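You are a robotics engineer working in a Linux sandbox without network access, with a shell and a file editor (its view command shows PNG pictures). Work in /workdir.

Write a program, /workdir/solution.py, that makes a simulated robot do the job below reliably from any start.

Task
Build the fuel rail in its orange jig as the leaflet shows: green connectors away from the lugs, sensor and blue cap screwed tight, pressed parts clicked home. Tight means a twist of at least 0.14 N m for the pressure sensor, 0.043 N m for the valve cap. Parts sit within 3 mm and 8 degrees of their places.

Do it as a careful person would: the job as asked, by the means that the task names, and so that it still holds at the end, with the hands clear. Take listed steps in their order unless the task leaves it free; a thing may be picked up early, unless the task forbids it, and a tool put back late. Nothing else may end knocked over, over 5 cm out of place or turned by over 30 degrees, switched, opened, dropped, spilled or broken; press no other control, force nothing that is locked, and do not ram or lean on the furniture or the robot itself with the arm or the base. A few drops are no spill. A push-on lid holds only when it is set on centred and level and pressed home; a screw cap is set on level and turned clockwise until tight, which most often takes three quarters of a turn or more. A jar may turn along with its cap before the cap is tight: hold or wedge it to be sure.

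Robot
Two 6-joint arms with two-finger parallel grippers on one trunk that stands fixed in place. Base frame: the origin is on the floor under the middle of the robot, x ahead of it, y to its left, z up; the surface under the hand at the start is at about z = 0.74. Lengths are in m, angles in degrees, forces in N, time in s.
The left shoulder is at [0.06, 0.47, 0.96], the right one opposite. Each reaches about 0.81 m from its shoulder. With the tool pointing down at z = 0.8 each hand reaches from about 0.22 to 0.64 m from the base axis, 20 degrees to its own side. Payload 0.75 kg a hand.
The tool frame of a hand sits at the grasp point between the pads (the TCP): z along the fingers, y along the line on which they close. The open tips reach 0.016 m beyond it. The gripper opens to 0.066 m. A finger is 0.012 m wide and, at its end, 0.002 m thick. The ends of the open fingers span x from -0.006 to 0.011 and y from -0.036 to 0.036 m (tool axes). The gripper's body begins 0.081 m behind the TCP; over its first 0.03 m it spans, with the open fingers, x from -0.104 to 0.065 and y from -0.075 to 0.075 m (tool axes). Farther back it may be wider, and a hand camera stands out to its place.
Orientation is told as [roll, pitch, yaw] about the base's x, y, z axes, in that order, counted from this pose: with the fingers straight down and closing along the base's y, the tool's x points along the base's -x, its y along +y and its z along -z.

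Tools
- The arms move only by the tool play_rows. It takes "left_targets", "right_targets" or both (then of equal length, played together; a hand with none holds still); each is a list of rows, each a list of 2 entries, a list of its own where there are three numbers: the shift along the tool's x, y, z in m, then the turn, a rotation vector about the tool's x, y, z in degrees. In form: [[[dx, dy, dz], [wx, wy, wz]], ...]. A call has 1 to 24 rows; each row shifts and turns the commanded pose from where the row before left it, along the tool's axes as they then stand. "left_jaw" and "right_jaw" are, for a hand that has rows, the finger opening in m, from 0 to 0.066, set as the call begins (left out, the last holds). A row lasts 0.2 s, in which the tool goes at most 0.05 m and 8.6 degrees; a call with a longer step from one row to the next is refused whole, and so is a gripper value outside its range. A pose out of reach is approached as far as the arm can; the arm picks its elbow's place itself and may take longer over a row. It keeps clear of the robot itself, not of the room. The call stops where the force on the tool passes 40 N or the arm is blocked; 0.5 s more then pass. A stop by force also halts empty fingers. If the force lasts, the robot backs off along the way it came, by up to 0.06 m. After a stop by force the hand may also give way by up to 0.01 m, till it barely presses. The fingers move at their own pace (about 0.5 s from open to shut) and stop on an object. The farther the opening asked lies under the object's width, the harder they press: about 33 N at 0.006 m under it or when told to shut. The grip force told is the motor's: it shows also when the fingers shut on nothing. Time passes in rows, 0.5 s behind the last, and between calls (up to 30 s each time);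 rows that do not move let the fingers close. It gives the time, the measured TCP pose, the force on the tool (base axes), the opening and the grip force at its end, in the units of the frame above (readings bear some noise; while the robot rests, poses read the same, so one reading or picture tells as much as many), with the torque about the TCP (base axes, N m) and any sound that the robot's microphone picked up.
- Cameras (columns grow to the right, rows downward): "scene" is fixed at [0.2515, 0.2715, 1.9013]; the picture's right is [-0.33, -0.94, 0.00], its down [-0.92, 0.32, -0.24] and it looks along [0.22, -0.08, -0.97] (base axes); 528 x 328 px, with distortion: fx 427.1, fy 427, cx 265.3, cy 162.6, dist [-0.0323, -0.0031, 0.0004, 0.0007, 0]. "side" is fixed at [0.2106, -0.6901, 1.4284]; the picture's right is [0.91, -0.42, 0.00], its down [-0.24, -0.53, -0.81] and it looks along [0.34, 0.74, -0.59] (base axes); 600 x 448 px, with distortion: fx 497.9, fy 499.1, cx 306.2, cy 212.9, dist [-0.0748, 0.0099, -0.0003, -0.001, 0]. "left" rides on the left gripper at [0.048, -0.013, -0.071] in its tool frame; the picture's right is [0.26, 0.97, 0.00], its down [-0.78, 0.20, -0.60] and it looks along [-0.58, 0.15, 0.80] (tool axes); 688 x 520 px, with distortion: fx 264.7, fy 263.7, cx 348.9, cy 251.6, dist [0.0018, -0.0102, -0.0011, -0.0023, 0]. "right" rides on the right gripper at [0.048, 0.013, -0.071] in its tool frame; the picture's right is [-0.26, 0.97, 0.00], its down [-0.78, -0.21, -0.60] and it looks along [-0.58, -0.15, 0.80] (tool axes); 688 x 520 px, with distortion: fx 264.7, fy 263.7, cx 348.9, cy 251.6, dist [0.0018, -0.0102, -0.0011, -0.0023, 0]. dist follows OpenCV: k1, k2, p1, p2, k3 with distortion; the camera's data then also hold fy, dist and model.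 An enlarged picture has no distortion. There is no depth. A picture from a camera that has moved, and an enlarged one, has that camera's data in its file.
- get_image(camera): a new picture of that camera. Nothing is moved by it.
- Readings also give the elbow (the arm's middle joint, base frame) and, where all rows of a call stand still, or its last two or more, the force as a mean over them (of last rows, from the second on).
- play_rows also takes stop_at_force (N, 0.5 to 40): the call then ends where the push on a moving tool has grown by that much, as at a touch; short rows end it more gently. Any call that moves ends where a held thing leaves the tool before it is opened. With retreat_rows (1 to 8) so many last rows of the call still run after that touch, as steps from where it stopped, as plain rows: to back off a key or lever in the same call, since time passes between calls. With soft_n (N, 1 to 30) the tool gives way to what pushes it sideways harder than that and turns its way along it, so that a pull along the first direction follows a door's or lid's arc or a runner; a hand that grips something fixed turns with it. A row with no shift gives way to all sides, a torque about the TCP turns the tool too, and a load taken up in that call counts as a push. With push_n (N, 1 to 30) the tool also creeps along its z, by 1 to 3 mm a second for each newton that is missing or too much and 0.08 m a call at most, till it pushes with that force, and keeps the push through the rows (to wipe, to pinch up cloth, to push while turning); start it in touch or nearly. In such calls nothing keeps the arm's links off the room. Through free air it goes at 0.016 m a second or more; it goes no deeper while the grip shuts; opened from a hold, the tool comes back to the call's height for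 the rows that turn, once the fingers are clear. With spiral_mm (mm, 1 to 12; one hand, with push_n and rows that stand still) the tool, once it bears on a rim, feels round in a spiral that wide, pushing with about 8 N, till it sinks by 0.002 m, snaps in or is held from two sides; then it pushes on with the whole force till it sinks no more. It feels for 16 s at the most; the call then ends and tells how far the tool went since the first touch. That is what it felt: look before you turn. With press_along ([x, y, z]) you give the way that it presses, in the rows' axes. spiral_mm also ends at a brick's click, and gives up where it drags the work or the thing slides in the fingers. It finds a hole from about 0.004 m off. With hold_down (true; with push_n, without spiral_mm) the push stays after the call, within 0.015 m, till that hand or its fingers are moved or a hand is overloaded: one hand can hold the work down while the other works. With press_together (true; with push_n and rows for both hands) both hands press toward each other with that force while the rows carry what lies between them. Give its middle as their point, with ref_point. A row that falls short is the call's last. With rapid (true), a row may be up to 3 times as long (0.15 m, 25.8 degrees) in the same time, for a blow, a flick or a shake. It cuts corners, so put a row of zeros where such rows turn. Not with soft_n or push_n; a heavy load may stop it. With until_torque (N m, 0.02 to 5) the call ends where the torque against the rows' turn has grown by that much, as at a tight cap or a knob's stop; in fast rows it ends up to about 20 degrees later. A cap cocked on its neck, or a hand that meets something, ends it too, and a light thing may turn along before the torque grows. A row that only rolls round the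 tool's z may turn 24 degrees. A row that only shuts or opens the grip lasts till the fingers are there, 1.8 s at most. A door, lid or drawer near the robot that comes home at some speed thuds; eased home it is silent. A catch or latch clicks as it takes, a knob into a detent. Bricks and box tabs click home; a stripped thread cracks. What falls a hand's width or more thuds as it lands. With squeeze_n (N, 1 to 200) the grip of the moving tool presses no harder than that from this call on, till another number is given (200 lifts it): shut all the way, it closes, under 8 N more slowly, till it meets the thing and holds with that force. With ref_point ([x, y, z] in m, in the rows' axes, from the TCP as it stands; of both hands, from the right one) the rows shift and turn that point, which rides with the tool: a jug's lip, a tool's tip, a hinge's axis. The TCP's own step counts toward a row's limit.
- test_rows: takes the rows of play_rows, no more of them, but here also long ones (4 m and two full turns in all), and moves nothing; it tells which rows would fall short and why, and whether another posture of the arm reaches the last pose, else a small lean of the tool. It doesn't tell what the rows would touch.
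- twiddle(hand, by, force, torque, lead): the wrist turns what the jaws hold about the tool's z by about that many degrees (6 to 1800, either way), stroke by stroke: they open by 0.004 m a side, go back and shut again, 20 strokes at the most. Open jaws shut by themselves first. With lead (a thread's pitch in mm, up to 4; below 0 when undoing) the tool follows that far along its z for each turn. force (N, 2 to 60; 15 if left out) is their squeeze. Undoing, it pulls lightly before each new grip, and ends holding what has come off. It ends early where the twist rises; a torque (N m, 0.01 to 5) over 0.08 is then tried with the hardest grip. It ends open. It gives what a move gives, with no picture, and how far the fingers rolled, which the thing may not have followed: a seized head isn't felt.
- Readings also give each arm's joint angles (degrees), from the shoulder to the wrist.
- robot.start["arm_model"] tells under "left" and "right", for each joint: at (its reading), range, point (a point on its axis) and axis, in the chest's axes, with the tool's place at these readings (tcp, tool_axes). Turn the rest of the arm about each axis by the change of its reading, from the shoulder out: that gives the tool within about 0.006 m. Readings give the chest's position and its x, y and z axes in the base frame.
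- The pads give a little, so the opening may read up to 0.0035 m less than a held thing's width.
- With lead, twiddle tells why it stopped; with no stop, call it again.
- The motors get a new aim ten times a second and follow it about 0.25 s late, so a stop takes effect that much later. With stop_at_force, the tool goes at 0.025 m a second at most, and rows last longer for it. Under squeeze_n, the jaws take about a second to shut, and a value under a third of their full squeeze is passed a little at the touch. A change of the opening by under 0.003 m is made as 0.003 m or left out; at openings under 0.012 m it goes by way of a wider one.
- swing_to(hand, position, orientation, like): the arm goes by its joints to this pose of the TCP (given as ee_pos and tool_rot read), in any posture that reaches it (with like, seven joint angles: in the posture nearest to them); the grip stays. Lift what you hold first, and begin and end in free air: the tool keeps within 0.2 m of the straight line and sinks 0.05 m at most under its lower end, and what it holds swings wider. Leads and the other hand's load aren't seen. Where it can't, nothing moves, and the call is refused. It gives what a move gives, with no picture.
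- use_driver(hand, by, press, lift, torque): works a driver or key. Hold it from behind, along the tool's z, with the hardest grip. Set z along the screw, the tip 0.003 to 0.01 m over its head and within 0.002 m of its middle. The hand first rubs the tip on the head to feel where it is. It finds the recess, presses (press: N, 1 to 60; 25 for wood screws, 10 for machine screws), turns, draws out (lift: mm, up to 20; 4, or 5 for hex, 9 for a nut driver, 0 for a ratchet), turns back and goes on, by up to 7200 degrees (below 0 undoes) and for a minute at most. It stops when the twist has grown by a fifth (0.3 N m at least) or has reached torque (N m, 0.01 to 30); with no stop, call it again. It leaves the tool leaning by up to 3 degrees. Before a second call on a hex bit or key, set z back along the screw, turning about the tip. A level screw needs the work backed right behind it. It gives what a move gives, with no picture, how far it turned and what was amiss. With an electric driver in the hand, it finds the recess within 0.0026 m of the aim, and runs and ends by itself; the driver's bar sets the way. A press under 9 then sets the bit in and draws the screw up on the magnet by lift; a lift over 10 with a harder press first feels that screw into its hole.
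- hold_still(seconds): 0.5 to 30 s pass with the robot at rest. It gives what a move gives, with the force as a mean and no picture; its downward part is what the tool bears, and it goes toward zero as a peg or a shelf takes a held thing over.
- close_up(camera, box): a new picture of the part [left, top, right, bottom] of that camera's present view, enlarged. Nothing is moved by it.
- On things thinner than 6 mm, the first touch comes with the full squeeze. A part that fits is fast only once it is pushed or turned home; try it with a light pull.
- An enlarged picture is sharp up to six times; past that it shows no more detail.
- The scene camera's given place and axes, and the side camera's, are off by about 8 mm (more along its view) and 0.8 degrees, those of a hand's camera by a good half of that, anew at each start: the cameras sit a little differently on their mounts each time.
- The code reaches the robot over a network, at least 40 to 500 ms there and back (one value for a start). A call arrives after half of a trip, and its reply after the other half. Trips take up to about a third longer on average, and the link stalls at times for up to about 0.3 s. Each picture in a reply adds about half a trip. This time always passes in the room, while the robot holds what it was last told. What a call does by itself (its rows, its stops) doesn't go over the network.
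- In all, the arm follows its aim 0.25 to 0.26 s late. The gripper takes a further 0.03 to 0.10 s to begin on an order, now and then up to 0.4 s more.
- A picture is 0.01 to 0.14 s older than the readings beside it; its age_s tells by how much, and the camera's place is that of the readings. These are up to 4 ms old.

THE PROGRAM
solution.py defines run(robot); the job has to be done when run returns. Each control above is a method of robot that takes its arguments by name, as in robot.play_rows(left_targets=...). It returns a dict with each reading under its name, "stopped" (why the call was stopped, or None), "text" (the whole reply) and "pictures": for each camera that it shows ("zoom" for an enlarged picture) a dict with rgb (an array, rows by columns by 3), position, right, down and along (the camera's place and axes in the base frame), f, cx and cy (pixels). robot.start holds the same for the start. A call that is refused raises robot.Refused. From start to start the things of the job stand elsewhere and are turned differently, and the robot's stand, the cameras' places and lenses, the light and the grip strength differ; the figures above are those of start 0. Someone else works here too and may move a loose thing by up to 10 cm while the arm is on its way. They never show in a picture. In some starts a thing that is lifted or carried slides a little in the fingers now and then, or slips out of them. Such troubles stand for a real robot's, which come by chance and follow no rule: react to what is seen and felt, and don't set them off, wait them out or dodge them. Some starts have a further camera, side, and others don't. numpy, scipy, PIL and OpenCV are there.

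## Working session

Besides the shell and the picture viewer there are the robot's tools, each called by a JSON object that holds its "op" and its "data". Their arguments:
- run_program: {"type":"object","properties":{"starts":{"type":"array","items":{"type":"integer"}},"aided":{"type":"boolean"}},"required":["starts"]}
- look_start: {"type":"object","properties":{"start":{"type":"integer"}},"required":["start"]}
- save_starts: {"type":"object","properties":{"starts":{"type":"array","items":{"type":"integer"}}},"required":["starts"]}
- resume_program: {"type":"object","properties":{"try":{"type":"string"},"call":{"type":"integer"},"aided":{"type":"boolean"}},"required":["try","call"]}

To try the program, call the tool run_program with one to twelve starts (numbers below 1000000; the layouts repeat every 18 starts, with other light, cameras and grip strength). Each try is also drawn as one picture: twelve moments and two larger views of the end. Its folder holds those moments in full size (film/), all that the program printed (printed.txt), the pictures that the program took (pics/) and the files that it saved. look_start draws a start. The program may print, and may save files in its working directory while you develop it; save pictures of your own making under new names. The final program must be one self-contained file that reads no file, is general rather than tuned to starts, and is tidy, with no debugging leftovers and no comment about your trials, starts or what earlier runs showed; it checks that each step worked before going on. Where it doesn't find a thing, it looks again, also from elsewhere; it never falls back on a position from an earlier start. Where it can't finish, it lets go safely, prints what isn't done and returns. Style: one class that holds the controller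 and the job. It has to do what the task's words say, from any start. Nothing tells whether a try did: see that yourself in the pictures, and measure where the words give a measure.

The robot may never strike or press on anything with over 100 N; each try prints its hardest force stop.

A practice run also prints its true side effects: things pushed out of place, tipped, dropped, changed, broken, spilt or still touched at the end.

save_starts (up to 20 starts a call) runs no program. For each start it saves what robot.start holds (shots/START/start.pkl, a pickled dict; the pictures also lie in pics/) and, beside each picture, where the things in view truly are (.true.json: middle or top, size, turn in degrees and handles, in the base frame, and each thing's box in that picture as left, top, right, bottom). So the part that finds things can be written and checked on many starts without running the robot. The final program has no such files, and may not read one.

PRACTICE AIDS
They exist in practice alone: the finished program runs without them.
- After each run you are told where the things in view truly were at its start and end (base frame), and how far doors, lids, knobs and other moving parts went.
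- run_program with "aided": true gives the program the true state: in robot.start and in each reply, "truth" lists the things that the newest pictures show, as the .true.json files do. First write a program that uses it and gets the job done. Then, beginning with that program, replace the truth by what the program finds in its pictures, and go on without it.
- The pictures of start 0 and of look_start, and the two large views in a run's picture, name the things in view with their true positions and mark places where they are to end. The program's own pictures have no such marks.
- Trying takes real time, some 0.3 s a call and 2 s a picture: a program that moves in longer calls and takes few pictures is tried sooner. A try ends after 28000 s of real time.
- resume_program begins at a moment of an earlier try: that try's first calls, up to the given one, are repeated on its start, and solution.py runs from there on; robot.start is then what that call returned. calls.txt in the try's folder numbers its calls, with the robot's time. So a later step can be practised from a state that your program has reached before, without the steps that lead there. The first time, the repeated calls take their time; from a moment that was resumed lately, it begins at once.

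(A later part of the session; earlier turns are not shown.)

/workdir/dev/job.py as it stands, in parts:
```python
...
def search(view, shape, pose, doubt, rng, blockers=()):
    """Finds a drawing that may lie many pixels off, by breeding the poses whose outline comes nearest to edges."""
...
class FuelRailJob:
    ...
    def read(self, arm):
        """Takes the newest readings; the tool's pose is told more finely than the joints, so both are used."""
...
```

View /workdir/tmp/m.png

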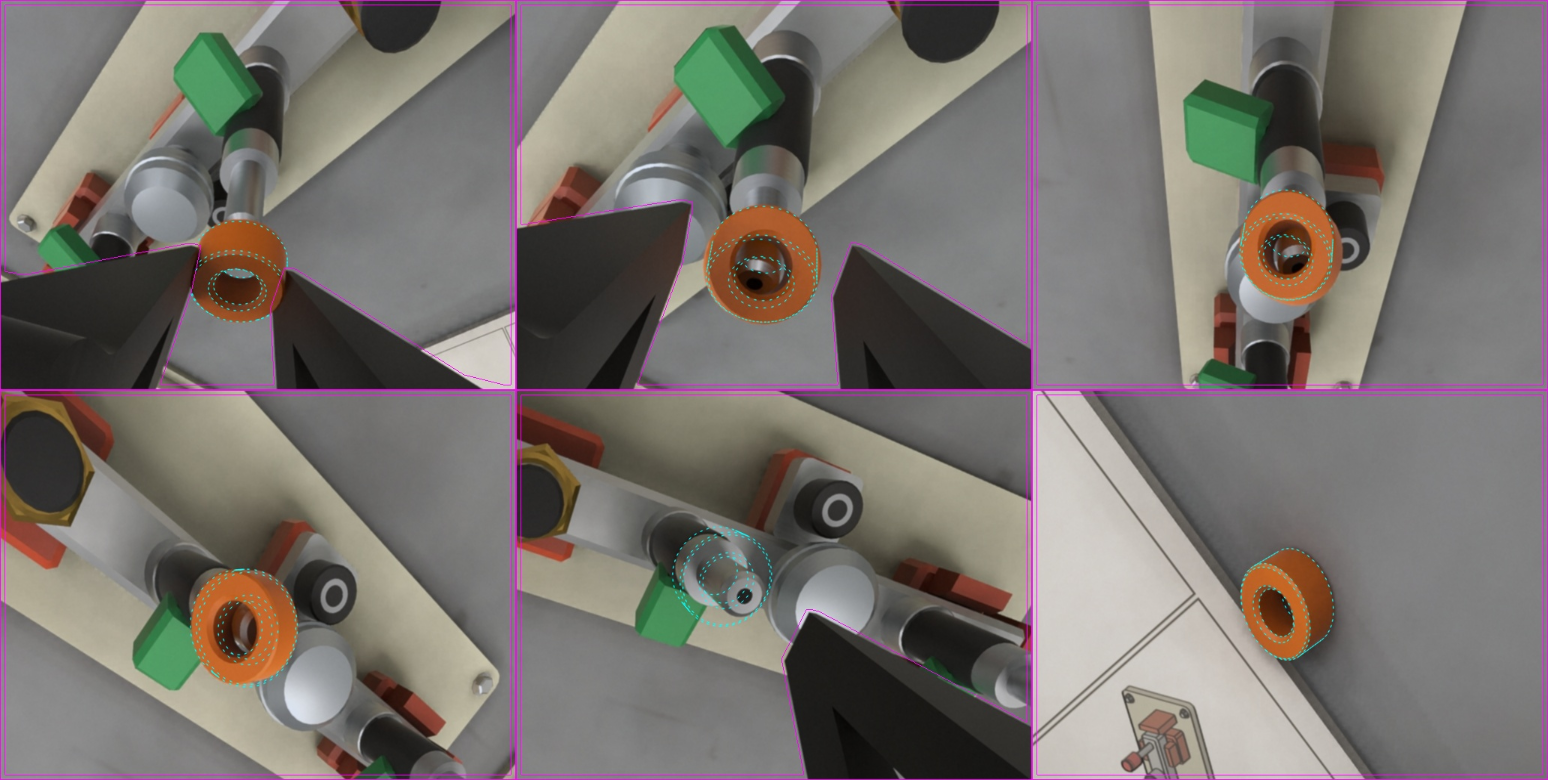

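View /workdir/runs/061_start153/film.png

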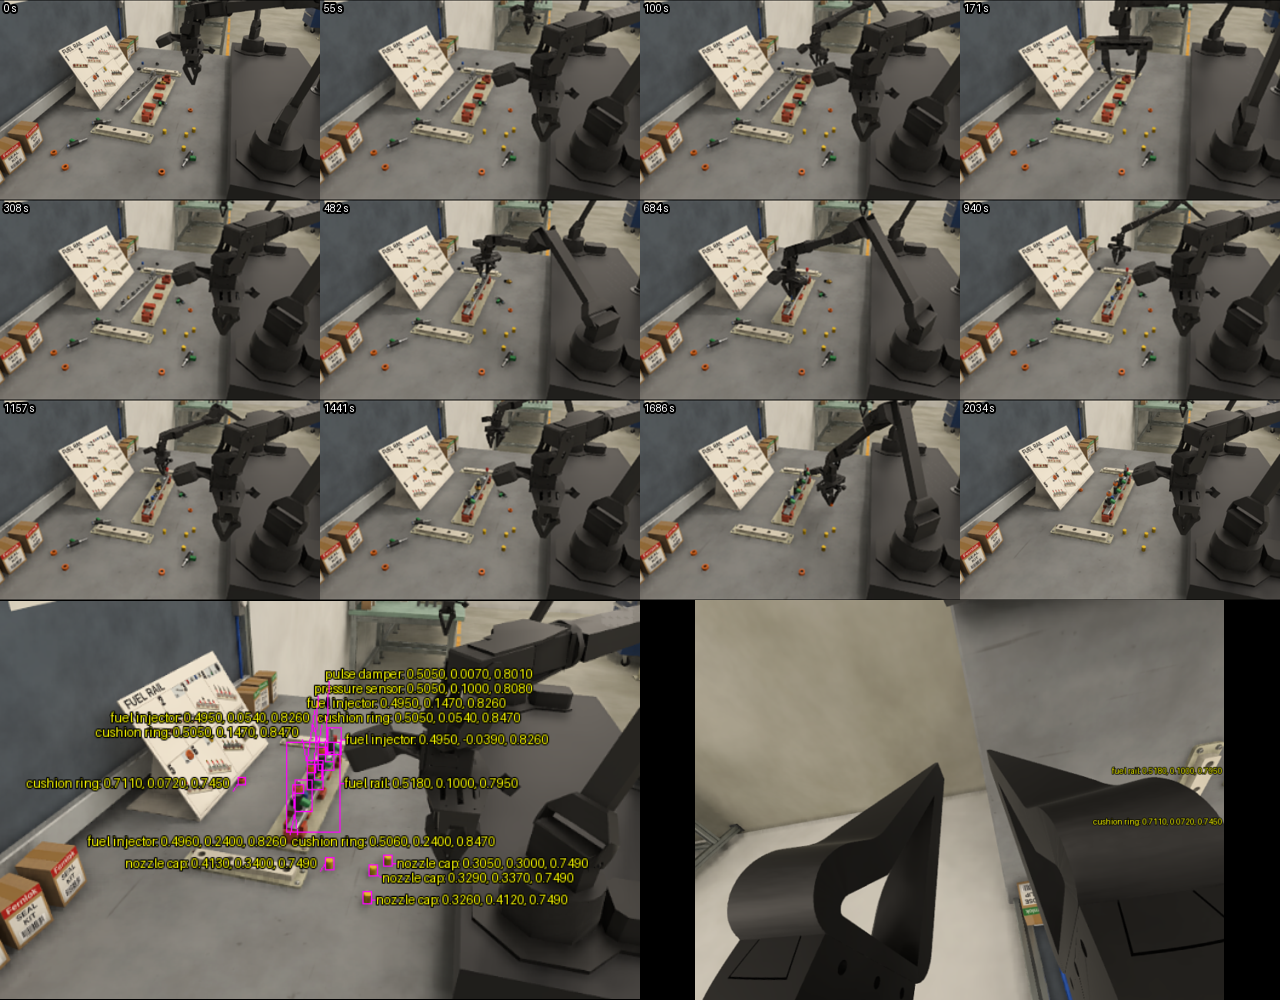

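```bash
cd /workdir; python3 - <<'E'
import re,glob
n=0;easy=0
for d in sorted(glob.glob('runs/05[5-9]_*')+glob.glob('runs/06*')):
    try: L=open(d+'/log.txt').read().splitlines()
    except: continue
    on=False; blk=[]
    for l in L:
        if 'STEP ring' in l: on=True; blk=[]
        if on: blk.append(l)
        if on and 'checkpoint ring' in l:
            on=False; n+=1
            pushes=[x for x in blk if ' push ' in x]
            seqs=[re.findall(r'(\d+):(-?[\d.]+)',x) for x in pushes]
            if len(pushes)==1 and max(int(a) for a,b in seqs[0] if float(b)>1.5)<=3: easy+=1; continue
            print(d[5:])
            for x in blk:
                if re.search(' push |PRESS|REFIT|LOST|inspect',x): print('    ',re.sub(r' q \[.*','',re.sub(r' t=\d+ cpu=\d+ +',' ',x))[:150])
                elif 'close_on' in x: print('    ',re.search(r'close_on.*?open [\d.]+',x).group())
print(n,easy)
E
```

```text
055_start20
     close_on left w 21.0 end 0 lean 0 open 18.2
     #738 push left at [-0.3  0.3 25.5] 3:22.9 3:20.8 3:18.9 3:14.6 3:13.6 5:6.2 5:1.8 5:-3.4 no click [-0.8 -1.1 -3.5] open 19.8
     #741 inspect 0.78 [-0.4 -0.5  0.1] lean 0.3 spin -0.1
055_start20
     close_on left w 21.0 end 0 lean 10 open 19.5
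     close_on right w 21.0 end 0 lean 0 open 20.5
     #797 push right at [-0.6  0.3 25.3] 3:21.6 3:21.7 5:19.0 5:18.7 7:18.2 no click [-1.3  0.7 18.1] open 20.8
     #800 inspect 0.78 [-0.1  0.   0.4] lean 0.4 spin 2.0
055_start20
     close_on left w 21.0 end 0 lean 20 open 19.5
     close_on right w 21.0 end 0 lean 0 open 19.1
     #838 push right at [-0.5 -0.1 23.3] 3:21.4 3:19.0 3:18.7 5:14.8 5:12.7 5:10.9 5:10.1 7:5.2 7:2.7 7:-2.5 no click [-0.  -0.8 -2.6] open 20.8
     #841 inspect 0.77 [-0.2  0.3  0.4] lean 0.3 spin -78.9
055_start23
     close_on left w 21.0 end 0 lean 0 open 18.9
     #739 push left at [-0.2  0.6 25.9] 3:21.5 3:20.3 3:20.3 5:17.8 5:12.5 5:7.4 5:5.1 5:3.1 5:-1.2 5:-4.6 no click [-0.8 -1.2 -4.6] open 20.0
     #742 inspect 0.71 [-0.  -0.8  0.4] lean 0.2 spin 20.0
055_start23
     close_on left w 21.0 end 0 lean 20 open 18.9
     #762 push left at [-0.2 -0.1 27.2] 3:21.9 3:20.4 3:19.7 5:14.6 5:14.1 7:12.5 7:4.7 7:1.3 7:-6.7 no click [-1.2 -1.5 -6.7] open 20.4
     #765 inspect 0.79 [-0.3 -0.3 -0. ] lean 0.2 spin -15.1
055_start54
     close_on left w 21.0 end 0 lean 0 open 18.8
     #700 push left at [-0.5 -0.4 23.4] 3:20.9 3:17.8 3:17.0 5:12.8 5:12.1 7:5.9 7:0.8 7:-3.2 no click [-0.4 -0.6 -3.3] open 20.5
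     #703 inspect 0.78 [-0.1 -0.7  0.3] lean 0.2 spin 33.5
055_start54
     close_on left w 21.0 end 0 lean 10 open 19.5
     #723 push left at [ 0.8 -0.3 25.1] 3:22.2 3:21.7 5:20.2 5:19.8 7:16.2 7:10.2 7:1.5 7:-3.1 no click [-1.6 -0.7 -3. ] open 17.2
     #728 inspect 0.29 [-3.2 -0.3 14.6] lean 0.9 spin 12.1
     #730 inspect 0.13 [-2.6 -0.5 15.8] lean 4.5 spin 16.2
     #732 inspect 0.43 [-2.1  0.4 14.4] lean 12.4 spin -10.9
     #732 LOST ring
     #753 inspect 0.41 [-0.6  1.1 15. ] lean 4.6 spin -4.1
     close_on left w 21.0 end 0 lean 10 open 17.5
     #823 push left at [ 0.8 -0.5 25. ] 3:21.5 3:22.0 5:20.4 5:20.5 7:12.2 7:11.5 no click [-1.6 -0.4 12. ] open 20.8
     #826 inspect 0.48 [-0.1 -0.4 -0.2] lean 0.3 spin 1.9
     #828 inspect 0.50 [-0.3 -0.2 -0.4] lean 0.2 spin -0.1
     #830 inspect 0.52 [-0.3 -0.4 -0.2] lean 0.1 spin 0.1
055_start54
     #832 inspect 0.07 [ 4.4 -3.5  4. ] lean 0.3 spin -9.5
055_start65
     close_on left w 21.0 end 0 lean 0 open 18.7
     #815 push left at [-0.3  0.3 27.4] 3:23.4 3:20.5 3:17.8 3:15.0 3:11.9 3:7.9 3:7.8 5:6.3 5:0.3 5:-1.1 5:-3.0 no click [ 0.7  0.3 -2.9] open 19.9
     #818 inspect 0.80 [-0.1  0.1  0.2] lean 0.2 spin -28.5
055_start65
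     close_on left w 21.0 end 0 lean 10 open 19.5
     #841 push left at [-0.3  0.9 26.9] 3:26.8 5:21.9 5:15.3 5:7.3 5:1.3 5:-5.7 no click [-0.9 -0.9 -4.1] open 19.9
     #844 inspect 0.81 [0.1 0.1 0.3] lean 0.2 spin -45.0
055_start70
     close_on right w 21.0 end 0 lean 0 open 20.5
     #714 push right at [ 0.1 -0.4 24.6] 3:21.2 3:16.0 3:11.9 3:11.0 5:5.4 5:4.1 5:-0.6 5:-5.2 no click [-0.4 -0.5 -3.9] open 19.8
     #717 inspect 0.76 [ 0.1 -0.3  0.4] lean 0.3 spin 14.9
055_start70
     close_on left w 21.0 end 0 lean 0 open 19.2
     close_on right w 21.0 end 0 lean 0 open 18.9
     #791 LOST ring
     close_on left w 21.0 end 0 lean 90 open 18.6
     #811 LOST ring
     close_on right w 21.0 end 0 lean 0 open 19.8
     #841 push right at [-0.1  0.4 24.2] 3:24.3 5:20.7 5:17.9 5:13.8 5:12.6 5:11.4 5:8.3 5:5.8 5:2.9 5:-0.4 5:-2.8 no click [-0.7  0.  -2.7] open 20.5
     #844 inspect 0.78 [-0.5 -0.3  0.4] lean 0.1 spin -10.1
055_start83
     close_on left w 21.0 end 0 lean 0 open 16.8
     #770 push left at [ 0.5 -0.4 24.9] 3:20.8 3:19.7 3:19.7 5:17.8 5:13.7 5:12.9 7:8.6 7:2.8 7:-3.0 no click [-0.9 -0.3 -3. ] open 19.9
     #773 inspect 0.77 [-0.3  0.   0.1] lean 0.2 spin 18.2
058_start72
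     close_on left w 21.0 end 0 lean 0 open 19.6
     #734 push left at [-0.5 -0.3 26. ] 3:21.9 3:21.6 5:19.7 5:14.1 5:10.3 5:6.8 5:2.3 5:0.5 5:-2.4 no click [-0.4 -0.4 -2.4] open 20.8
     #737 inspect 0.74 [-0.3 -0.4  0.4] lean 0.3 spin 65.0
058_start72
     close_on left w 21.0 end 0 lean 10 open 19.6
     #761 push left at [ 0.6 -0.5 24.6] 3:21.6 3:19.7 3:17.1 3:10.7 3:10.2 5:4.4 5:2.4 5:-1.5 no click [ 0.4  1.4 -2.3] open 20.8
     #764 inspect 0.79 [ 0.2 -0.2  0.2] lean 0.1 spin -30.1
058_start72
     close_on left w 21.0 end 0 lean 0 open 19.0
     close_on right w 21.0 end 0 lean 20 open 19.8
     #805 push right at [-0.3  0.5 27.4] 3:22.3 3:22.7 5:18.8 5:13.6 5:13.2 7:10.8 7:0.9 7:-2.4 no click [ 0.9 -0.2 -2.4] open 20.2
     #811 inspect 0.79 [-0.4  0.3 -0.1] lean 0.2 spin -45.1
058_start74
     close_on left w 21.0 end 0 lean 0 open 20.3
     #827 push left at [-0.4  0.5 26.6] 3:23.9 3:20.4 3:13.8 3:11.8 3:11.7 5:11.8 7:11.7 no click [ 0.1 -0.1 11.7] open 20.3
     #830 inspect 0.82 [0.2 0.3 0.4] lean 0.3 spin -0.0
058_start74
     close_on left w 21.0 end 0 lean 20 open 20.6
     #849 push left at [ 0.3  0.3 25.6] 3:23.9 3:18.7 3:17.2 3:17.4 5:17.1 7:16.7 no click [ 0.1  0.8 17.7] open 20.7
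     #852 inspect 0.75 [-0.3 -0.2 -0. ] lean 0.2 spin 0.0
058_start74
     close_on left w 21.0 end 0 lean 0 open 19.5
     close_on right w 21.0 end 0 lean 0 open 18.1
     #890 push right at [ 0.7  0.6 28.1] 3:24.3 3:23.0 3:22.0 5:20.6 5:14.9 5:10.8 5:6.0 5:1.7 5:-1.8 no click [ 0.5  0.3 -1.7] open 19.8
     #893 inspect 0.77 [ 0.2 -0.5  0.1] lean 0.3 spin -71.9
058_start74
     close_on left w 21.0 end 0 lean -20 open 18.9
     close_on right w 21.0 end 0 lean 0 open 19.2
     #936 push right at [-0.5  0.1 25.9] 3:22.1 3:21.3 5:18.1 5:13.5 5:11.1 5:7.5 5:4.4 5:2.8 5:-1.0 5:-4.5 no click [ 0.2 -0.1 -4.4] open 20.7
     #939 inspect 0.78 [ 0.  -0.5 -0. ] lean 0.1 spin -42.8
058_start75
     close_on right w 21.0 end 0 lean 10 open 18.2
     #712 push right at [-0.   0.8 26. ] 3:24.7 3:24.7 5:25.1 7:21.6 7:14.0 7:10.8 7:10.4 no click [ 0.7 -0.6 11.1] open 20.2
     #715 inspect 0.81 [0.  0.3 0.5] lean 0.2 spin -0.3
058_start75
     close_on left w 21.0 end 0 lean 0 open 20.2
     close_on right w 21.0 end 0 lean 0 open 18.9
     #752 push right at [ 0.5 -0.7 25.8] 3:22.7 3:17.1 3:14.5 3:12.5 3:12.1 5:7.2 5:1.0 5:-3.1 no click [ 0.5 -0.7 -4. ] open 19.8
     #755 inspect 0.79 [ 0.2 -0.   0.3] lean 0.1 spin -0.2
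058_start75
     close_on left w 21.0 end 0 lean 10 open 19.2
     close_on right w 21.0 end 0 lean 0 open 19.5
     #837 push right at [-0.6  0.4 24.7] 3:21.5 3:21.1 5:17.3 5:14.4 5:10.6 5:7.0 5:3.8 5:1.2 5:-1.1 5:-3.5 no click [-0.3 -0.4 -3.6] open 20.8
     #840 inspect 0.77 [-0.3 -0.6  0.5] lean 0.2 spin -85.0
058_start77
     close_on left w 21.0 end 0 lean 0 open 19.2
     #794 push left at [-0.4  0.1 25. ] 3:21.6 3:21.6 5:18.4 5:12.3 5:10.5 5:7.6 5:3.5 5:-0.7 5:-3.3 no click [-0.5 -0.1 -3.5] open 19.8
     #797 inspect 0.74 [-0.3 -0.3  0.3] lean 0.3 spin 14.4
058_start77
     close_on left w 21.0 end 0 lean 10 open 18.9
     #827 push left at [-0.1  0.6 25. ] 3:17.4 3:14.5 3:12.2 3:10.6 3:11.0 5:11.0 7:10.6 no click [ 0.4  0.9 14. ] open 20.1
     #830 inspect 0.79 [-0.  -0.4  0.1] lean 0.2 spin -0.0
058_start77
     close_on right w 21.0 end 0 lean 20 open 19.8
     #851 push right at [ 0.2 -0.1 26.1] 3:22.7 3:18.2 3:16.4 3:15.8 5:14.5 5:6.2 5:4.7 5:4.8 7:3.9 no click [1.1 0.3 3.9] open 19.8
     #854 inspect 0.79 [ 0.3  0.1 -0.1] lean 0.2 spin -0.0
058_start78
     close_on right w 21.0 end 0 lean 10 open 17.6
     #666 push right at [-0.1 -0.1 26.1] 3:19.5 3:16.9 3:15.1 3:15.1 5:14.4 7:9.8 7:2.6 7:1.7 no click [0.4 0.2 3. ] open 19.7
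     #669 inspect 0.79 [-0.2  0.   0.8] lean 0.2 spin -14.7
058_start79
     close_on left w 21.0 end 0 lean 0 open 20.4
     #684 push left at [ 0.6  0.3 26.7] 3:25.3 3:25.7 5:24.1 5:20.8 5:16.6 5:12.4 5:7.0 5:2.2 5:0.6 5:-4.0 no click [-0.2 -0.  -4.3] open 20.7
     #687 inspect 0.77 [-0.5  0.4  0.5] lean 0.4 spin -60.9
058_start79
     close_on right w 21.0 end 0 lean 20 open 20.0
     #717 push right at [ 0.2 -1.  26.6] 3:22.2 3:20.9 3:18.3 3:14.2 3:12.5 3:9.6 3:7.2 3:5.0 3:4.6 5:2.1 5:-0.5 5:-2.7 no click [-0.2  0.5 -2.6] open 20.4
     #723 inspect 0.76 [-0.5 -0.1  0.1] lean 0.2 spin -30.0
058_start79
     close_on left w 21.0 end 0 lean 0 open 18.9
     close_on right w 21.0 end 0 lean 0 open 18.9
     #758 push right at [-0.5 -0.7 25.6] 3:22.5 3:17.0 3:15.5 3:14.2 3:10.5 3:10.0 5:7.8 5:3.6 5:-0.4 5:-3.8 no click [ 0.9 -0.6 -3.9] open 20.0
     #761 inspect 0.79 [ 0.4 -0.5  0.1] lean 0.2 spin -18.9
058_start79
     close_on left w 21.0 end 0 lean 0 open 19.2
     close_on right w 21.0 end 0 lean 0 open 18.9
     #799 push right at [-0.3 -0.1 25.7] 3:21.0 3:20.1 5:19.1 5:13.3 5:12.3 5:8.0 5:4.5 5:3.0 5:-1.1 5:-3.3 no click [ 0.6 -0.2 -3.2] open 20.7
     #802 inspect 0.78 [ 0.2 -0.4  0.3] lean 0.1 spin -30.2
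058_start81
     close_on left w 21.0 end 0 lean 0 open 18.9
     #943 push left at [ 0.6 -0.1 26.6] 3:21.5 3:19.2 3:18.7 5:14.6 5:11.6 5:7.3 5:3.2 5:0.1 5:-3.3 no click [ 0.5 -0.4 -3.4] open 20.0
     #946 inspect 0.75 [-0.2 -0.6  0.5] lean 0.2 spin -113.3
058_start81
     close_on left w 21.0 end 0 lean 40 open 18.9
     close_on right w 21.0 end 0 lean 20 open 20.0
     #1008 push right at [ 0.2  0.4 26.8] 3:20.0 3:19.1 5:15.8 5:7.9 5:4.9 5:-2.4 no click [ 1.6 -1.  -4.5] open 20.0
     #1011 inspect 0.78 [-0.4 -0.   0.1] lean 0.1 spin -74.7
058_start88
     close_on right w 21.0 end 0 lean 0 open 19.1
     #705 push right at [-0.5 -0.6 22.1] 3:21.9 5:20.9 5:14.5 5:8.9 5:3.5 5:-1.5 5:-4.5 no click [ 0.6 -0.8 -3.8] open 20.9
     #708 inspect 0.73 [ 0.4 -0.2  0.4] lean 0.2 spin -58.6
058_start99
     close_on left w 21.0 end 0 lean 40 open 19.2
     close_on right w 21.0 end 0 lean 20 open 26.4
     close_on right w 21.0 end 0 lean 20 open 26.4
     close_on right w 21.0 end 0 lean 20 open 26.4
     close_on right w 21.0 end 0 lean 20 open 26.4
     close_on right w 21.0 end 0 lean 20 open 18.6
     #969 push right at [ 0.3  1.2 23.4] 3:17.4 3:17.0 5:16.3 7:8.6 7:-5.3 no click [ 2.  -2.3 -5.5] open 20.4
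     #972 inspect 0.81 [-0.3 -0.3 -0.3] lean 0.1 spin -105.0
059_start108
     close_on left w 21.0 end 0 lean 10 open 18.9
     #749 push left at [-0.2  0.6 25.5] 3:19.4 3:15.9 3:14.5 3:14.4 5:12.7 5:10.6 5:10.3 7:10.2 no click [ 0.5  0.1 10.3] open 19.8
     #752 inspect 0.71 [ 0.3  0.6 15.3] lean 8.1 spin 35.0
     #752 PRESS ring [-6.  -5.4 56.4] [ 0.3  0.6 15.3]
     #763 push left at [-1.2 -2.8 10.8] 3:5.9 3:1.5 3:0.0 3:-0.1 5:-0.3 7:-0.3 no click [0.  0.2 0.1] open 65.7
     #765 inspect 0.79 [-0.3 -0.2 -0.2] lean 0.2 spin -0.1
059_start108
     close_on left w 21.0 end 0 lean 0 open 18.3
     close_on right w 21.0 end 0 lean 20 open 20.4
     #800 push right at [-0.7 -0.7 27.1] 3:22.1 3:21.2 5:18.5 5:15.4 5:13.0 5:5.1 5:0.3 5:-5.7 no click [ 1.1 -2.1 -5.7] open 20.7
     #803 inspect 0.81 [-0.4  0.   0.2] lean 0.1 spin -120.0
059_start109
     close_on right w 21.0 end 0 lean 10 open 19.0
     #740 push right at [ 0.6 -0.6 22.6] 3:17.4 3:15.3 3:13.2 3:11.7 3:10.6 3:9.6 5:1.9 5:-3.1 no click [-0.   0.5 -3.7] open 20.1
     #743 inspect 0.81 [-0.4 -0.   0.5] lean 0.2 spin -14.1
059_start109
     close_on left w 21.0 end 0 lean 30 open 18.7
     close_on right w 21.0 end 0 lean 0 open 18.7
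     #828 push right at [ 0.1  0.2 26.2] 3:24.0 3:21.9 3:20.7 3:18.6 3:15.7 3:14.6 3:12.8 3:12.3 5:10.2 5:5.1 5:4.6 7:3.3 7:-0.9 7:-7.8 no click [ 1.4 -1.4
     #831 inspect 0.78 [-0.1 -0.7  0.1] lean 0.1 spin -73.9
059_start116
     close_on left w 21.0 end 0 lean 0 open 18.7
     #702 push left at [-0.2 -0.5 26.8] 3:24.7 3:21.5 3:20.5 5:19.3 5:16.5 5:13.2 5:12.1 5:9.3 5:7.0 5:4.2 5:0.9 5:-0.1 5:-2.3 no click [ 0.7  0.3 -2.5] op
     #705 inspect 0.78 [-0.1 -0.6 -0. ] lean 0.1 spin -32.1
059_start116
     close_on left w 21.0 end 0 lean 0 open 19.7
     #726 push left at [ 0.6 -0.5 21.7] 3:20.5 3:18.1 3:17.8 5:16.3 5:15.1 5:12.9 5:11.9 7:10.5 7:5.8 7:4.8 no click [0.5 0.2 4.8] open 19.9
     #729 inspect 0.76 [-0.4 -0.5  0.4] lean 0.2 spin -0.1
059_start117
     close_on left w 21.0 end 0 lean 20 open 18.9
     #842 push left at [-0.1 -0.3 23.8] 3:18.8 3:16.2 3:14.8 3:13.1 3:11.5 3:10.4 3:9.5 5:7.5 5:4.1 5:3.2 7:-3.3 no click [ 0.1 -0.8 -3.3] open 19.8
     #845 inspect 0.78 [0.2 0.1 0.4] lean 0.2 spin -74.9
059_start117
     close_on left w 21.0 end 0 lean 40 open 18.7
     close_on right w 21.0 end 0 lean 20 open 18.7
     #881 push right at [-0.9  0.7 27.3] 3:25.2 3:21.4 3:20.5 5:14.5 5:5.7 5:2.0 5:-6.5 no click [ 1.5 -0.9 -6.5] open 20.3
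     #884 inspect 0.79 [ 0.1  0.1 -0. ] lean 0.3 spin -105.1
059_start118
     close_on left w 21.0 end 0 lean 0 open 19.2
     close_on right w 21.0 end 0 lean 0 open 18.8
     #875 push right at [-0.5  1.1 26.2] 3:26.1 5:24.3 5:18.1 5:17.2 7:16.4 no click [ 0.1 -0.2 16.5] open 19.8
     #878 inspect 0.79 [ 0.  -0.3 -0. ] lean 0.1 spin 0.0
059_start118
     close_on left w 21.0 end 0 lean 20 open 18.4
     close_on right w 21.0 end 0 lean 0 open 19.6
     #954 push right at [-0.2 -0.6 24.5] 3:22.1 3:17.9 3:17.4 5:16.6 7:9.9 7:3.7 7:-0.8 7:-7.1 no click [ 0.9 -0.8 -7.4] open 20.8
     #957 inspect 0.80 [-0.3 -0.5  0.1] lean 0.1 spin -29.2
059_start119
     close_on left w 21.0 end 0 lean 0 open 18.0
     #735 push left at [-0.5 -0.6 25.1] 3:21.6 3:19.8 3:17.4 3:13.8 3:11.1 3:7.1 3:6.7 5:4.1 5:-1.6 no click [-0.2 -0.4 -1.4] open 19.7
     #738 inspect 0.80 [-0.4  0.1  0.2] lean 0.1 spin -26.7
059_start119
     close_on left w 21.0 end 0 lean 10 open 18.9
     #758 push left at [-0.   0.2 27.7] 3:21.7 3:25.6 5:25.7 7:23.4 7:21.0 7:20.0 7:20.5 no click [-0.2 -0.7 20.5] open 19.7
     #761 inspect 0.79 [-0.  -0.3 -0. ] lean 0.2 spin -0.1
059_start119
     close_on left w 21.0 end 0 lean 20 open 19.0
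     close_on right w 21.0 end 0 lean 0 open 17.9
     #794 push right at [-0.5 -0.7 27.1] 3:24.5 3:23.5 5:22.7 7:16.8 7:11.1 7:6.1 7:5.7 no click [0.2 0.8 5.7] open 19.7
     #797 inspect 0.78 [-0.2 -0.4 -0. ] lean 0.1 spin -0.3
059_start120
     close_on left w 21.0 end 0 lean 10 open 19.8
     #787 push left at [-0.1 -1.1 24.9] 3:20.5 3:17.2 3:16.9 5:14.2 5:6.3 5:4.8 5:3.9 7:-5.8 no click [-1.9 -2.8 -5.3] open 19.9
     #790 inspect 0.77 [ 0.2 -0.3 -0.2] lean 0.2 spin -30.3
059_start120
     close_on left w 21.0 end 0 lean -30 open 18.7
     close_on right w 21.0 end 0 lean 0 open 19.2
     #906 push right at [ 0.6  0.4 23.7] 3:20.5 3:19.3 3:18.2 3:15.2 3:14.2 3:13.1 3:12.1 3:11.8 5:10.0 5:7.7 5:4.5 5:1.7 5:-1.5 no click [-0.6 -0.6 -1.7] 
     #909 inspect 0.76 [ 0.3 -0.5  0.5] lean 0.4 spin -58.2
059_start121
     close_on left w 21.0 end 0 lean 20 open 18.6
     #759 push left at [ 0.7  0.  27.7] 3:21.8 3:19.8 3:19.4 5:10.2 5:6.8 5:6.9 7:6.4 no click [-0.4 -0.2  6.2] open 19.8
     #762 inspect 0.77 [-0.3 -0.   0.1] lean 0.3 spin -0.1
059_start121
     close_on left w 21.0 end 0 lean 0 open 18.9
     close_on right w 21.0 end 0 lean 0 open 19.2
< truncated lines 245-269 >
...6 5:11.9 5:8.2 5:6.2 5:3.1 5:1.0 5:-1.4 5:-4.5 no click [ 0.3  0.1 -1.4] open 19.9
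     #792 inspect 0.74 [-0.  -0.2  0.5] lean 0.2 spin -170.8
059_start124
     close_on right w 21.0 end 0 lean 0 open 20.2
     #818 push right at [-0.3  0.9 24.8] 3:20.6 3:18.2 3:17.7 5:13.5 5:9.7 5:5.2 5:0.2 5:-0.5 7:-6.0 no click [ 0.1 -0.7 -7.3] open 20.7
     #821 inspect 0.75 [ 0.2 -0.4  0.2] lean 0.3 spin -60.0
059_start125
     close_on right w 21.0 end 0 lean 10 open 18.9
     #715 push right at [-0.1 -0.  24.3] 3:21.3 3:19.2 3:15.9 3:13.7 3:13.5 5:8.7 5:7.0 5:6.8 7:2.3 7:-2.7 no click [ 0.3 -0.7 -3. ] open 19.8
     #718 inspect 0.80 [-0.1 -0.   0.3] lean 0.2 spin -0.1
060_start128
     close_on left w 21.0 end 0 lean 0 open 18.7
     #756 push left at [-0.7 -0.6 23.6] 3:23.6 5:20.9 5:13.4 5:13.1 7:9.6 7:2.6 7:0.8 7:-4.5 no click [-1.2 -0.5 -5. ] open 19.9
     #759 inspect 0.76 [-0.5 -0.5  0.2] lean 0.2 spin 2.5
060_start128
     close_on left w 21.0 end 0 lean 20 open 19.0
     #781 push left at [-0.4  0.4 23.8] 3:20.0 3:17.3 3:15.1 3:14.3 5:10.4 5:7.8 5:6.4 5:4.7 5:2.8 5:-4.7 no click [-2.2 -1.  -4.5] open 17.2
     #784 inspect 0.67 [ 0.3  0.7 17.3] lean 19.4 spin -1.1
     #784 PRESS ring [-13.4 -13.3  53.8] [ 0.3  0.7 17.3]
     #799 push right at [-0.3 -1.1 19.4] 3:13.7 3:9.7 3:3.8 3:0.2 3:0.1 5:-0.1 7:-0.2 no click [-0.2  0.4  0.3] open 65.8
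     #801 inspect 0.82 [0.1 0.1 0.2] lean 0.1 spin -0.0
060_start129
     close_on right w 21.0 end 0 lean 10 open 18.9
     #677 push right at [-0.2  0.2 25.1] 3:21.5 3:18.8 3:18.5 5:15.9 5:12.4 5:10.5 5:5.9 5:2.1 5:-1.8 no click [ 0.4 -0.2 -2. ] open 19.8
     #684 inspect 0.76 [-0.4  0.3  0.2] lean 0.0 spin -23.6
060_start129
     close_on left w 21.0 end 0 lean 0 open 19.1
     close_on right w 21.0 end 0 lean 0 open 19.3
     #720 push right at [ 0.8  0.2 25.9] 3:21.6 3:21.7 5:19.9 5:17.7 5:12.0 5:11.6 7:9.3 7:1.6 7:-0.9 7:-8.9 no click [ 0.9 -1.2 -7.9] open 20.0
     #723 inspect 0.78 [ 0.3 -0.4  0.3] lean 0.1 spin -15.1
060_start130
     close_on right w 21.0 end 0 lean 10 open 20.5
     #714 push right at [ 0.5 -0.2 25.5] 3:19.2 3:15.4 3:9.4 3:6.4 3:6.0 5:2.9 5:0.7 5:-7.6 no click [ 1.7 -1.  -7.7] open 19.8
     #717 inspect 0.79 [ 0.1 -0.2  0.2] lean 0.2 spin -90.0
060_start130
     close_on left w 21.0 end 0 lean 0 open 18.8
     close_on right w 21.0 end 0 lean 0 open 18.8
     #753 push right at [-0.5 -0.3 27.1] 3:24.3 3:21.2 3:21.0 5:18.3 5:10.8 5:6.4 5:2.6 5:-0.9 5:-2.7 no click [ 1.  -0.7 -3.2] open 19.8
     #756 inspect 0.80 [ 0.5 -0.3  0.4] lean 0.2 spin -29.4
060_start130
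     close_on left w 21.0 end 0 lean 10 open 20.1
     close_on right w 21.0 end 0 lean 0 open 19.8
     #794 push right at [-0.2  0.3 26.3] 3:21.4 3:20.8 5:15.0 5:12.5 5:8.4 5:5.1 5:2.2 5:-0.8 5:-2.7 no click [ 1.  -0.9 -2.4] open 20.8
     #797 inspect 0.80 [-0.2 -0.5 -0. ] lean 0.1 spin -59.1
060_start131
     close_on left w 21.0 end 0 lean 0 open 19.3
     #812 push left at [ 0.  -0.1 24.1] 3:21.8 3:20.7 3:20.0 5:16.4 5:12.8 5:8.3 5:3.9 5:-0.2 5:-1.6 no click [ 0.3  0.3 -1.8] open 20.3
     #815 inspect 0.69 [ 0.4 -0.5  0.2] lean 0.3 spin -22.0
060_start131
     close_on left w 21.0 end 0 lean 10 open 19.6
     #864 push left at [ 0.2  0.3 24.3] 3:21.8 3:17.5 3:14.3 3:13.7 5:10.0 5:8.0 5:5.9 5:-6.2 no click [-3.2 -2.1 -6. ] open 16.1
     #867 inspect 0.46 [-0.3  1.5 15.6] lean 11.1 spin -2.0
     #869 inspect 0.78 [ 0.   1.4 16.6] lean 24.2 spin -1.9
     #869 PRESS ring [-18.9 -13.9  52. ] [ 0.   1.4 16.6]
     #882 push left at [-3.9 -2.1 15.3] 3:10.0 3:5.6 3:3.8 3:2.6 3:0.1 3:-0.1 5:-0.0 7:-0.1 no click [ 0.3 -0.3  0.2] open 65.7
     #884 inspect 0.75 [0.1 0.2 0.1] lean 0.1 spin 0.1
060_start133
     close_on left w 21.0 end 0 lean 0 open 18.5
     #724 push left at [-0.4  0.9 25.3] 3:21.8 3:22.0 5:22.3 7:21.5 no click [ 0.3  0.6 21.5] open 19.1
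     #727 inspect 0.78 [ 0.5 -0.   0. ] lean 0.3 spin -5.3
060_start133
     close_on right w 21.0 end 0 lean 10 open 19.3
     #758 push right at [-0.3 -0.  30. ] 3:27.2 3:24.6 3:23.6 5:22.2 5:20.5 5:19.3 5:11.7 5:8.1 5:7.3 7:2.9 7:3.0 no click [0.3 0.5 5.3] open 20.4
     #764 inspect 0.73 [-0.3 -0.1  0.9] lean 0.2 spin -30.9
060_start136
     close_on left w 21.0 end 0 lean 0 open 18.5
     close_on right w 21.0 end 0 lean 10 open 18.5
     #702 push right at [ 0.   0.5 26.5] 3:25.0 3:24.8 5:23.2 5:16.0 5:12.9 5:13.0 7:12.3 no click [ 0.5 -0.8 12.5] open 19.8
     #705 inspect 0.79 [-0.6 -0.4  0.4] lean 0.1 spin 1.0
060_start136
     close_on left w 21.0 end 0 lean 0 open 18.9
     close_on right w 21.0 end 0 lean 0 open 18.7
     #739 push right at [ 0.6 -0.2 25.1] 3:21.0 3:18.4 3:14.1 3:13.8 5:9.7 5:3.5 5:1.5 5:-3.7 no click [ 0.4 -0.5 -4. ] open 19.8
     #742 inspect 0.76 [ 0.4 -0.4  0.3] lean 0.0 spin -66.2
060_start137
     close_on left w 21.0 end 0 lean 0 open 19.4
     #766 push left at [-0.4  0.2 27. ] 3:24.9 3:21.1 3:17.7 3:17.5 5:13.6 5:7.9 5:4.4 5:-1.3 5:-2.6 no click [-0.5  0.2 -2.6] open 19.8
     #769 inspect 0.78 [-0.4 -0.3 -0. ] lean 0.2 spin -28.9
060_start137
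     close_on left w 21.0 end 0 lean 10 open 18.9
     #788 push left at [-0.   0.8 24.8] 3:20.5 3:18.1 3:15.5 3:15.4 5:15.4 7:8.9 7:-1.1 7:-4.6 no click [-0.6 -0.5 -4.6] open 19.8
     #791 inspect 0.78 [0.2 0.3 0.4] lean 0.3 spin -44.9
060_start137
     close_on left w 21.0 end 0 lean 20 open 19.4
     close_on right w 21.0 end 0 lean 0 open 18.2
     #830 push right at [ 0.5  0.  26.9] 3:24.1 3:20.1 3:19.2 5:19.0 7:16.1 7:9.5 7:7.5 7:6.8 no click [ 0.3 -0.5  6.7] open 19.8
     #833 inspect 0.73 [-0.3  0.2  0.1] lean 0.3 spin 5.2
060_start138
     close_on left w 21.0 end 0 lean 10 open 17.7
     #718 push left at [ 0.9  0.3 26.4] 3:21.7 3:22.0 5:20.7 5:15.7 5:14.0 5:12.7 5:9.6 5:8.0 5:1.2 5:-9.4 no click [-2.6 -1.9 -9.2] open 18.0
     #721 inspect 0.80 [ 0.4 -0.2  0.2] lean 0.1 spin -30.3
060_start138
     close_on left w 21.0 end 0 lean 30 open 19.8
     close_on right w 21.0 end 0 lean 0 open 19.5
     #787 push right at [-0.2 -0.2 25.4] 3:21.1 3:18.2 3:15.3 3:14.5 5:9.9 5:8.3 5:1.6 5:-1.2 5:-4.8 no click [ 0.8 -0.9 -4.8] open 19.8
     #790 inspect 0.77 [-0.   0.   0.3] lean 0.1 spin -73.9
060_start139
     close_on left w 21.0 end 0 lean 20 open 20.0
     #722 push left at [-0.1 -0.1 26.6] 3:23.2 3:20.0 3:16.2 3:16.1 5:13.8 5:7.2 5:1.4 5:0.0 5:-2.6 no click [ 0.8 -0.1 -1.9] open 20.6
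     #725 inspect 0.79 [ 0.3 -0.   0.2] lean 0.1 spin -15.1
060_start139
     close_on left w 21.0 end 0 lean 0 open 18.6
     close_on right w 21.0 end 0 lean 0 open 19.2
     #770 push right at [-0.5  0.8 26.7] 3:24.9 3:22.9 3:22.0 5:19.3 5:16.0 5:14.1 5:12.2 5:10.5 5:7.6 5:3.7 5:2.2 5:-1.8 no click [ 0.6 -0.7 -1.9] open 20
     #773 inspect 0.82 [-0.4 -0.2  0.5] lean 0.3 spin -57.2
060_start144
     close_on left w 21.0 end 0 lean 20 open 19.0
     #759 push left at [ 0.8 -0.2 25.3] 3:22.4 3:19.6 3:15.9 3:13.0 3:11.2 3:10.3 5:5.3 5:0.7 5:-0.1 7:-2.5 no click [ 0.4  0.1 -2.5] open 20.2
     #762 inspect 0.78 [ 0.  -0.1 -0. ] lean 0.2 spin 45.0
060_start144
     close_on left w 21.0 end 0 lean 0 open 19.2
     close_on right w 21.0 end 0 lean 20 open 20.0
     #798 push right at [-0.1  0.1 26. ] 3:21.9 3:16.9 3:15.5 3:13.1 3:12.3 5:11.2 5:3.7 5:-0.2 5:-8.2 no click [ 1.9 -1.4 -8.4] open 20.4
     #803 inspect 0.72 [ 0.3 -0.5  0.2] lean 0.1 spin -36.3
061_start145
     close_on left w 21.0 end 0 lean 20 open 20.2
     #731 push left at [ 0.8  0.2 26.8] 3:21.0 3:17.2 3:15.3 3:11.9 3:9.6 3:8.1 3:7.9 5:7.3 7:-3.4 no click [-1.1 -1.8 -3. ] open 20.8
     #734 inspect 0.79 [-0.2 -0.  -0.1] lean 0.2 spin -45.1
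061_start145
     close_on right w 21.0 end 0 lean 10 open 19.2
     #757 push right at [-0.2  0.1 26.6] 3:24.3 3:24.3 5:24.5 7:24.9 no click [ 0.9 -0.9 25.8] open 19.8
     #776 push right at [-0.4 -0.4 27.6] 3:23.9 3:20.1 3:17.5 3:13.9 3:12.3 3:11.0 3:7.2 3:4.5 3:0.2 3:-2.4 no click [ 0.3 -0.9 -3.3] open 19.8
     #779 inspect 0.81 [-0.2 -0.6  0.2] lean 0.2 spin -15.0
061_start146
     close_on left w 21.0 end 0 lean 10 open 19.5
     close_on right w 21.0 end 0 lean 0 open 19.2
     #802 push right at [-0.5  0.7 26.5] 3:26.8 5:25.2 5:23.2 5:19.5 5:13.4 5:9.9 5:7.6 5:-0.6 5:-2.5 no click [-0.4  0.5 -2.5] open 20.3
     #805 inspect 0.78 [-0.5 -0.1  0.5] lean 0.2 spin -38.5
061_start147
     close_on right w 21.0 end 0 lean 10 open 18.6
     #731 push right at [ 0.3 -0.  23.2] 3:20.4 3:20.0 5:17.1 5:14.0 5:12.9 5:12.9 7:11.2 7:8.7 7:3.6 7:-3.4 no click [ 1.7 -1.  -3.8] open 19.8
     #737 inspect 0.77 [-0.   0.1  0. ] lean 0.2 spin -30.0
061_start147
     close_on left w 21.0 end 0 lean 0 open 18.4
     close_on right w 21.0 end 0 lean 0 open 16.8
     #774 push right at [-0.4 -0.4 24.6] 3:21.6 3:20.4 3:19.0 3:18.2 5:13.2 5:9.9 5:6.5 5:2.9 5:-1.0 5:-2.8 no click [-0.1 -0.3 -2. ] open 19.8
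     #777 inspect 0.77 [ 0.5 -0.4  0.1] lean 0.3 spin -14.5
061_start148
     close_on right w 21.0 end 0 lean 10 open 19.4
     #783 push right at [-0.6  0.2 24.9] 3:20.5 3:20.5 5:15.8 5:11.4 5:10.9 7:8.4 7:6.9 7:-5.2 no click [ 1.5 -0.9 -5.1] open 20.7
     #786 inspect 0.81 [-0.1 -0.1  0.2] lean 0.2 spin -89.6
061_start148
     close_on left w 21.0 end 0 lean 0 open 18.9
     close_on right w 21.0 end 0 lean 0 open 18.9
     #825 push right at [ 0.3  0.6 25.3] 3:25.0 5:23.4 5:14.0 5:12.0 5:10.0 5:7.9 5:2.7 5:2.3 7:0.8 7:-8.0 no click [ 2.  -1.2 -7.5] open 20.2
     #828 inspect 0.78 [ 0.2 -0.4  0.1] lean 0.2 spin -58.5
061_start149
     close_on left w 21.0 end 0 lean 0 open 18.5
     #789 push left at [-0.2  0.2 26.1] 3:22.5 3:20.4 3:17.9 3:13.8 3:13.6 5:8.4 5:5.4 5:0.3 5:-6.1 no click [-0.6 -1.  -6.1] open 20.3
     #792 inspect 0.80 [-0.3 -0.5  0.2] lean 0.1 spin 45.1
061_start149
     close_on left w 21.0 end 0 lean 0 open 18.9
     #812 push left at [-0.2  0.6 24.9] 3:21.0 3:16.5 3:12.9 3:12.3 5:9.3 5:5.7 5:1.3 5:0.9 7:-1.7 no click [-0.2 -0.2 -2.1] open 19.9
     #815 inspect 0.79 [ 0.  -0.4  0.7] lean 0.2 spin 15.1
061_start149
     close_on left w 21.0 end 0 lean 20 open 18.9
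     #841 push left at [-0.7  0.5 26.1] 3:20.8 3:20.4 5:18.8 5:12.1 5:6.7 5:5.7 7:0.7 7:-6.7 no click [-1.  -1.2 -6.7] open 20.3
     #844 inspect 0.79 [-0.3 -0.4 -0.1] lean 0.3 spin -15.7
061_start149
     close_on left w 21.0 end 0 lean 0 open 19.9
     close_on right w 21.0 end 0 lean 20 open 19.6
     #878 push right at [ 0.1 -1.  26. ] 3:22.4 3:19.7 3:15.9 3:15.1 5:10.6 5:6.4 5:0.7 5:0.1 7:-7.7 no click [ 0.8 -1.3 -7.4] open 20.3
     #883 inspect 0.79 [-0.3  0.1  0.1] lean 0.2 spin -45.1
061_start150
     close_on right w 21.0 end 0 lean 10 open 19.6
     #664 push right at [ 0.  -0.8 23.5] 3:17.7 3:15.8 3:15.3 5:11.5 5:5.7 5:1.1 5:-3.0 no click [ 1.4 -0.7 -3.5] open 19.9
     #667 inspect 0.78 [-0.2 -0.1  0.2] lean 0.2 spin -13.5
061_start151
     close_on left w 21.0 end 0 lean 0 open 18.2
     #687 push left at [-0.6 -0.4 25.2] 3:24.5 5:19.0 5:16.1 5:15.4 7:13.1 7:7.2 7:1.8 7:-2.6 no click [-1.   0.1 -2.7] open 20.8
     #690 inspect 0.78 [-0.5 -0.1  0.4] lean 0.1 spin 63.4
061_start151
     close_on right w 21.0 end 0 lean 20 open 18.5
     #713 push right at [-0.  -0.2 24. ] 3:21.2 3:17.1 3:15.3 3:14.4 5:12.5 5:11.5 7:4.2 7:-3.6 no click [ 1.2 -0.8 -3.7] open 20.1
     #719 inspect 0.77 [-0.2  0.2 -0.1] lean 0.2 spin -30.1
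061_start152
     close_on left w 21.0 end 0 lean 0 open 18.5
     #840 push left at [-0.2  0.2 24.3] 3:22.0 3:20.9 3:20.0 5:15.0 5:11.1 5:7.5 5:3.8 5:-0.0 5:-2.1 no click [ 0.3 -0.3 -2.4] open 19.8
     #843 inspect 0.73 [-0.  -0.8  0.3] lean 0.3 spin -67.8
061_start152
     close_on left w 21.0 end 0 lean 0 open 19.4
     #868 push left at [-0.2 -0.5 24.9] 3:22.1 3:17.5 3:16.2 3:15.2 5:12.5 5:11.0 5:9.1 5:7.6 5:4.8 5:2.4 5:1.4 7:-4.3 no click [-0.   0.4 -4.3] open 19.8
     #871 inspect 0.70 [ 0.3 -0.3  0.5] lean 0.5 spin -78.9
061_start152
     close_on left w 21.0 end 0 lean 35 open 18.9
     close_on right w 21.0 end 0 lean 20 open 18.5
     #910 push right at [ 0.2  0.4 24.2] 3:21.2 3:21.1 5:20.5 7:18.6 7:12.6 7:5.1 7:3.1 7:3.0 no click [ 1.5 -0.2  1.1] open 18.2
     #913 inspect 0.70 [-0.6  0.  16.6] lean 13.4 spin 1.3
     #913 PRESS ring [13.2  0.1 55.5] [-0.6  0.  16.6]
     #924 push right at [ 2.8 -0.5 17.1] 3:12.7 3:12.5 5:7.5 5:0.4 5:-0.6 7:-0.9 no click [ 1.5 -1.2 -0.6] open 66.1
     #926 inspect 0.77 [-0.3  0.   0.1] lean 0.1 spin -0.1
061_start152
     close_on left w 21.0 end 0 lean -40 open 20.3
     close_on right w 21.0 end 0 lean 0 open 19.4
     #966 push right at [ 0.  -0.8 23.9] 3:20.8 3:18.8 3:15.0 3:14.6 5:14.5 7:12.3 7:5.8 7:-0.6 7:-5.3 no click [ 0.7 -1.4 -5.8] open 20.0
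     #969 inspect 0.75 [ 0.6 -0.3  0.1] lean 0.3 spin -165.1
061_start153
     close_on left w 21.0 end 0 lean 20 open 19.1
     #885 push left at [ 0.8  0.3 28.7] 3:23.7 3:23.2 5:22.5 7:17.3 7:8.8 7:5.1 7:-7.1 no click [-2.7 -2.5 -6.9] open 16.7
     #888 inspect 0.48 [-0.6  0.4 14.5] lean 6.2 spin 8.5
     #890 inspect 0.41 [ 2.1 -1.6  8.5] lean 1.0 spin -16.9
     #892 inspect 0.46 [-3.9 -1.7 20.6] lean 9.7 spin 5.4
     #892 PRESS ring [-5.3 -3.  56.7] [-0.6  0.4 14.5]
     #899 push left at [-2.3 -0.4  9.5] 3:2.5 3:-2.4 no click [-1.1 -1.8 -2.5] open 66.0
     #901 inspect 0.13 [ 0.   0.2 -0.3] lean 0.1 spin 0.0
     #903 inspect 0.17 [-1.   1.7 18. ] lean 5.5 spin 2.5
     #905 inspect 0.09 [ 0.3 -2.4 -4.9] lean 0.1 spin 2.2
     #905 LOST ring
     close_on left w 21.0 end 0 lean 40 open 18.7
     close_on left w 21.0 end 0 lean 10 open 20.2
     #946 push left at [ 0.2 -0.4 23.4] 3:24.1 5:18.4 5:18.4 7:14.5 7:12.6 7:12.2 no click [ 0.1 -0.2 13.3] open 20.9
     #949 inspect 0.80 [-0.3 -0.1 -0.1] lean 0.2 spin -0.2
061_start153
061_start155
     close_on left w 21.0 end 0 lean 0 open 19.2
     #660 push left at [ 0.6  0.1 26. ] 3:21.4 3:17.8 3:16.9 5:12.3 5:7.6 5:5.6 5:1.7 5:-2.4 no click [-0.7 -0.4 -2.4] open 19.9
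     #663 inspect 0.81 [-0.5 -0.4  0.2] lean 0.1 spin 15.1
061_start155
     close_on left w 21.0 end 0 lean 0 open 18.9
     #686 push left at [-0.2  0.8 24.2] 3:24.5 5:22.1 5:19.6 5:13.7 5:12.1 5:8.7 5:4.5 5:0.4 5:-3.2 no click [-1.  -0.7 -3.1] open 19.8
     #689 inspect 0.81 [-0.5 -0.2  0.1] lean 0.1 spin -30.2
061_start155
     close_on left w 21.0 end 0 lean 10 open 19.2
     #709 push left at [ 0.6  0.2 27.4] 3:22.6 3:17.1 3:16.9 5:15.3 5:14.9 7:10.4 7:8.4 7:6.3 7:-5.1 no click [-1.9 -1.3 -4.6] open 19.8
     #712 inspect 0.81 [-0.3 -0.4 -0. ] lean 0.2 spin -45.0
061_start156
     close_on left w 21.0 end 0 lean 10 open 19.0
     #791 push left at [ 0.5  0.8 24.8] 3:22.9 3:20.7 3:16.6 3:12.8 3:12.5 5:11.6 7:3.2 7:1.7 7:0.2 7:-2.0 no click [-0.1 -0.1 -2. ] open 19.8
     #794 inspect 0.81 [0.3 0.1 0.5] lean 0.2 spin -30.2
061_start156
     close_on left w 21.0 end 0 lean 30 open 19.8
     close_on right w 21.0 end 0 lean 0 open 18.7
     #860 push right at [ 0.1 -0.1 25.7] 3:22.5 3:20.5 3:17.6 3:15.3 3:10.9 3:8.0 3:6.9 3:6.7 5:2.3 5:0.7 5:-2.3 no click [ 0.5 -0.3 -2.3] open 20.0
     #863 inspect 0.81 [ 0.5 -0.4  0.1] lean 0.1 spin -89.8
196 90
```

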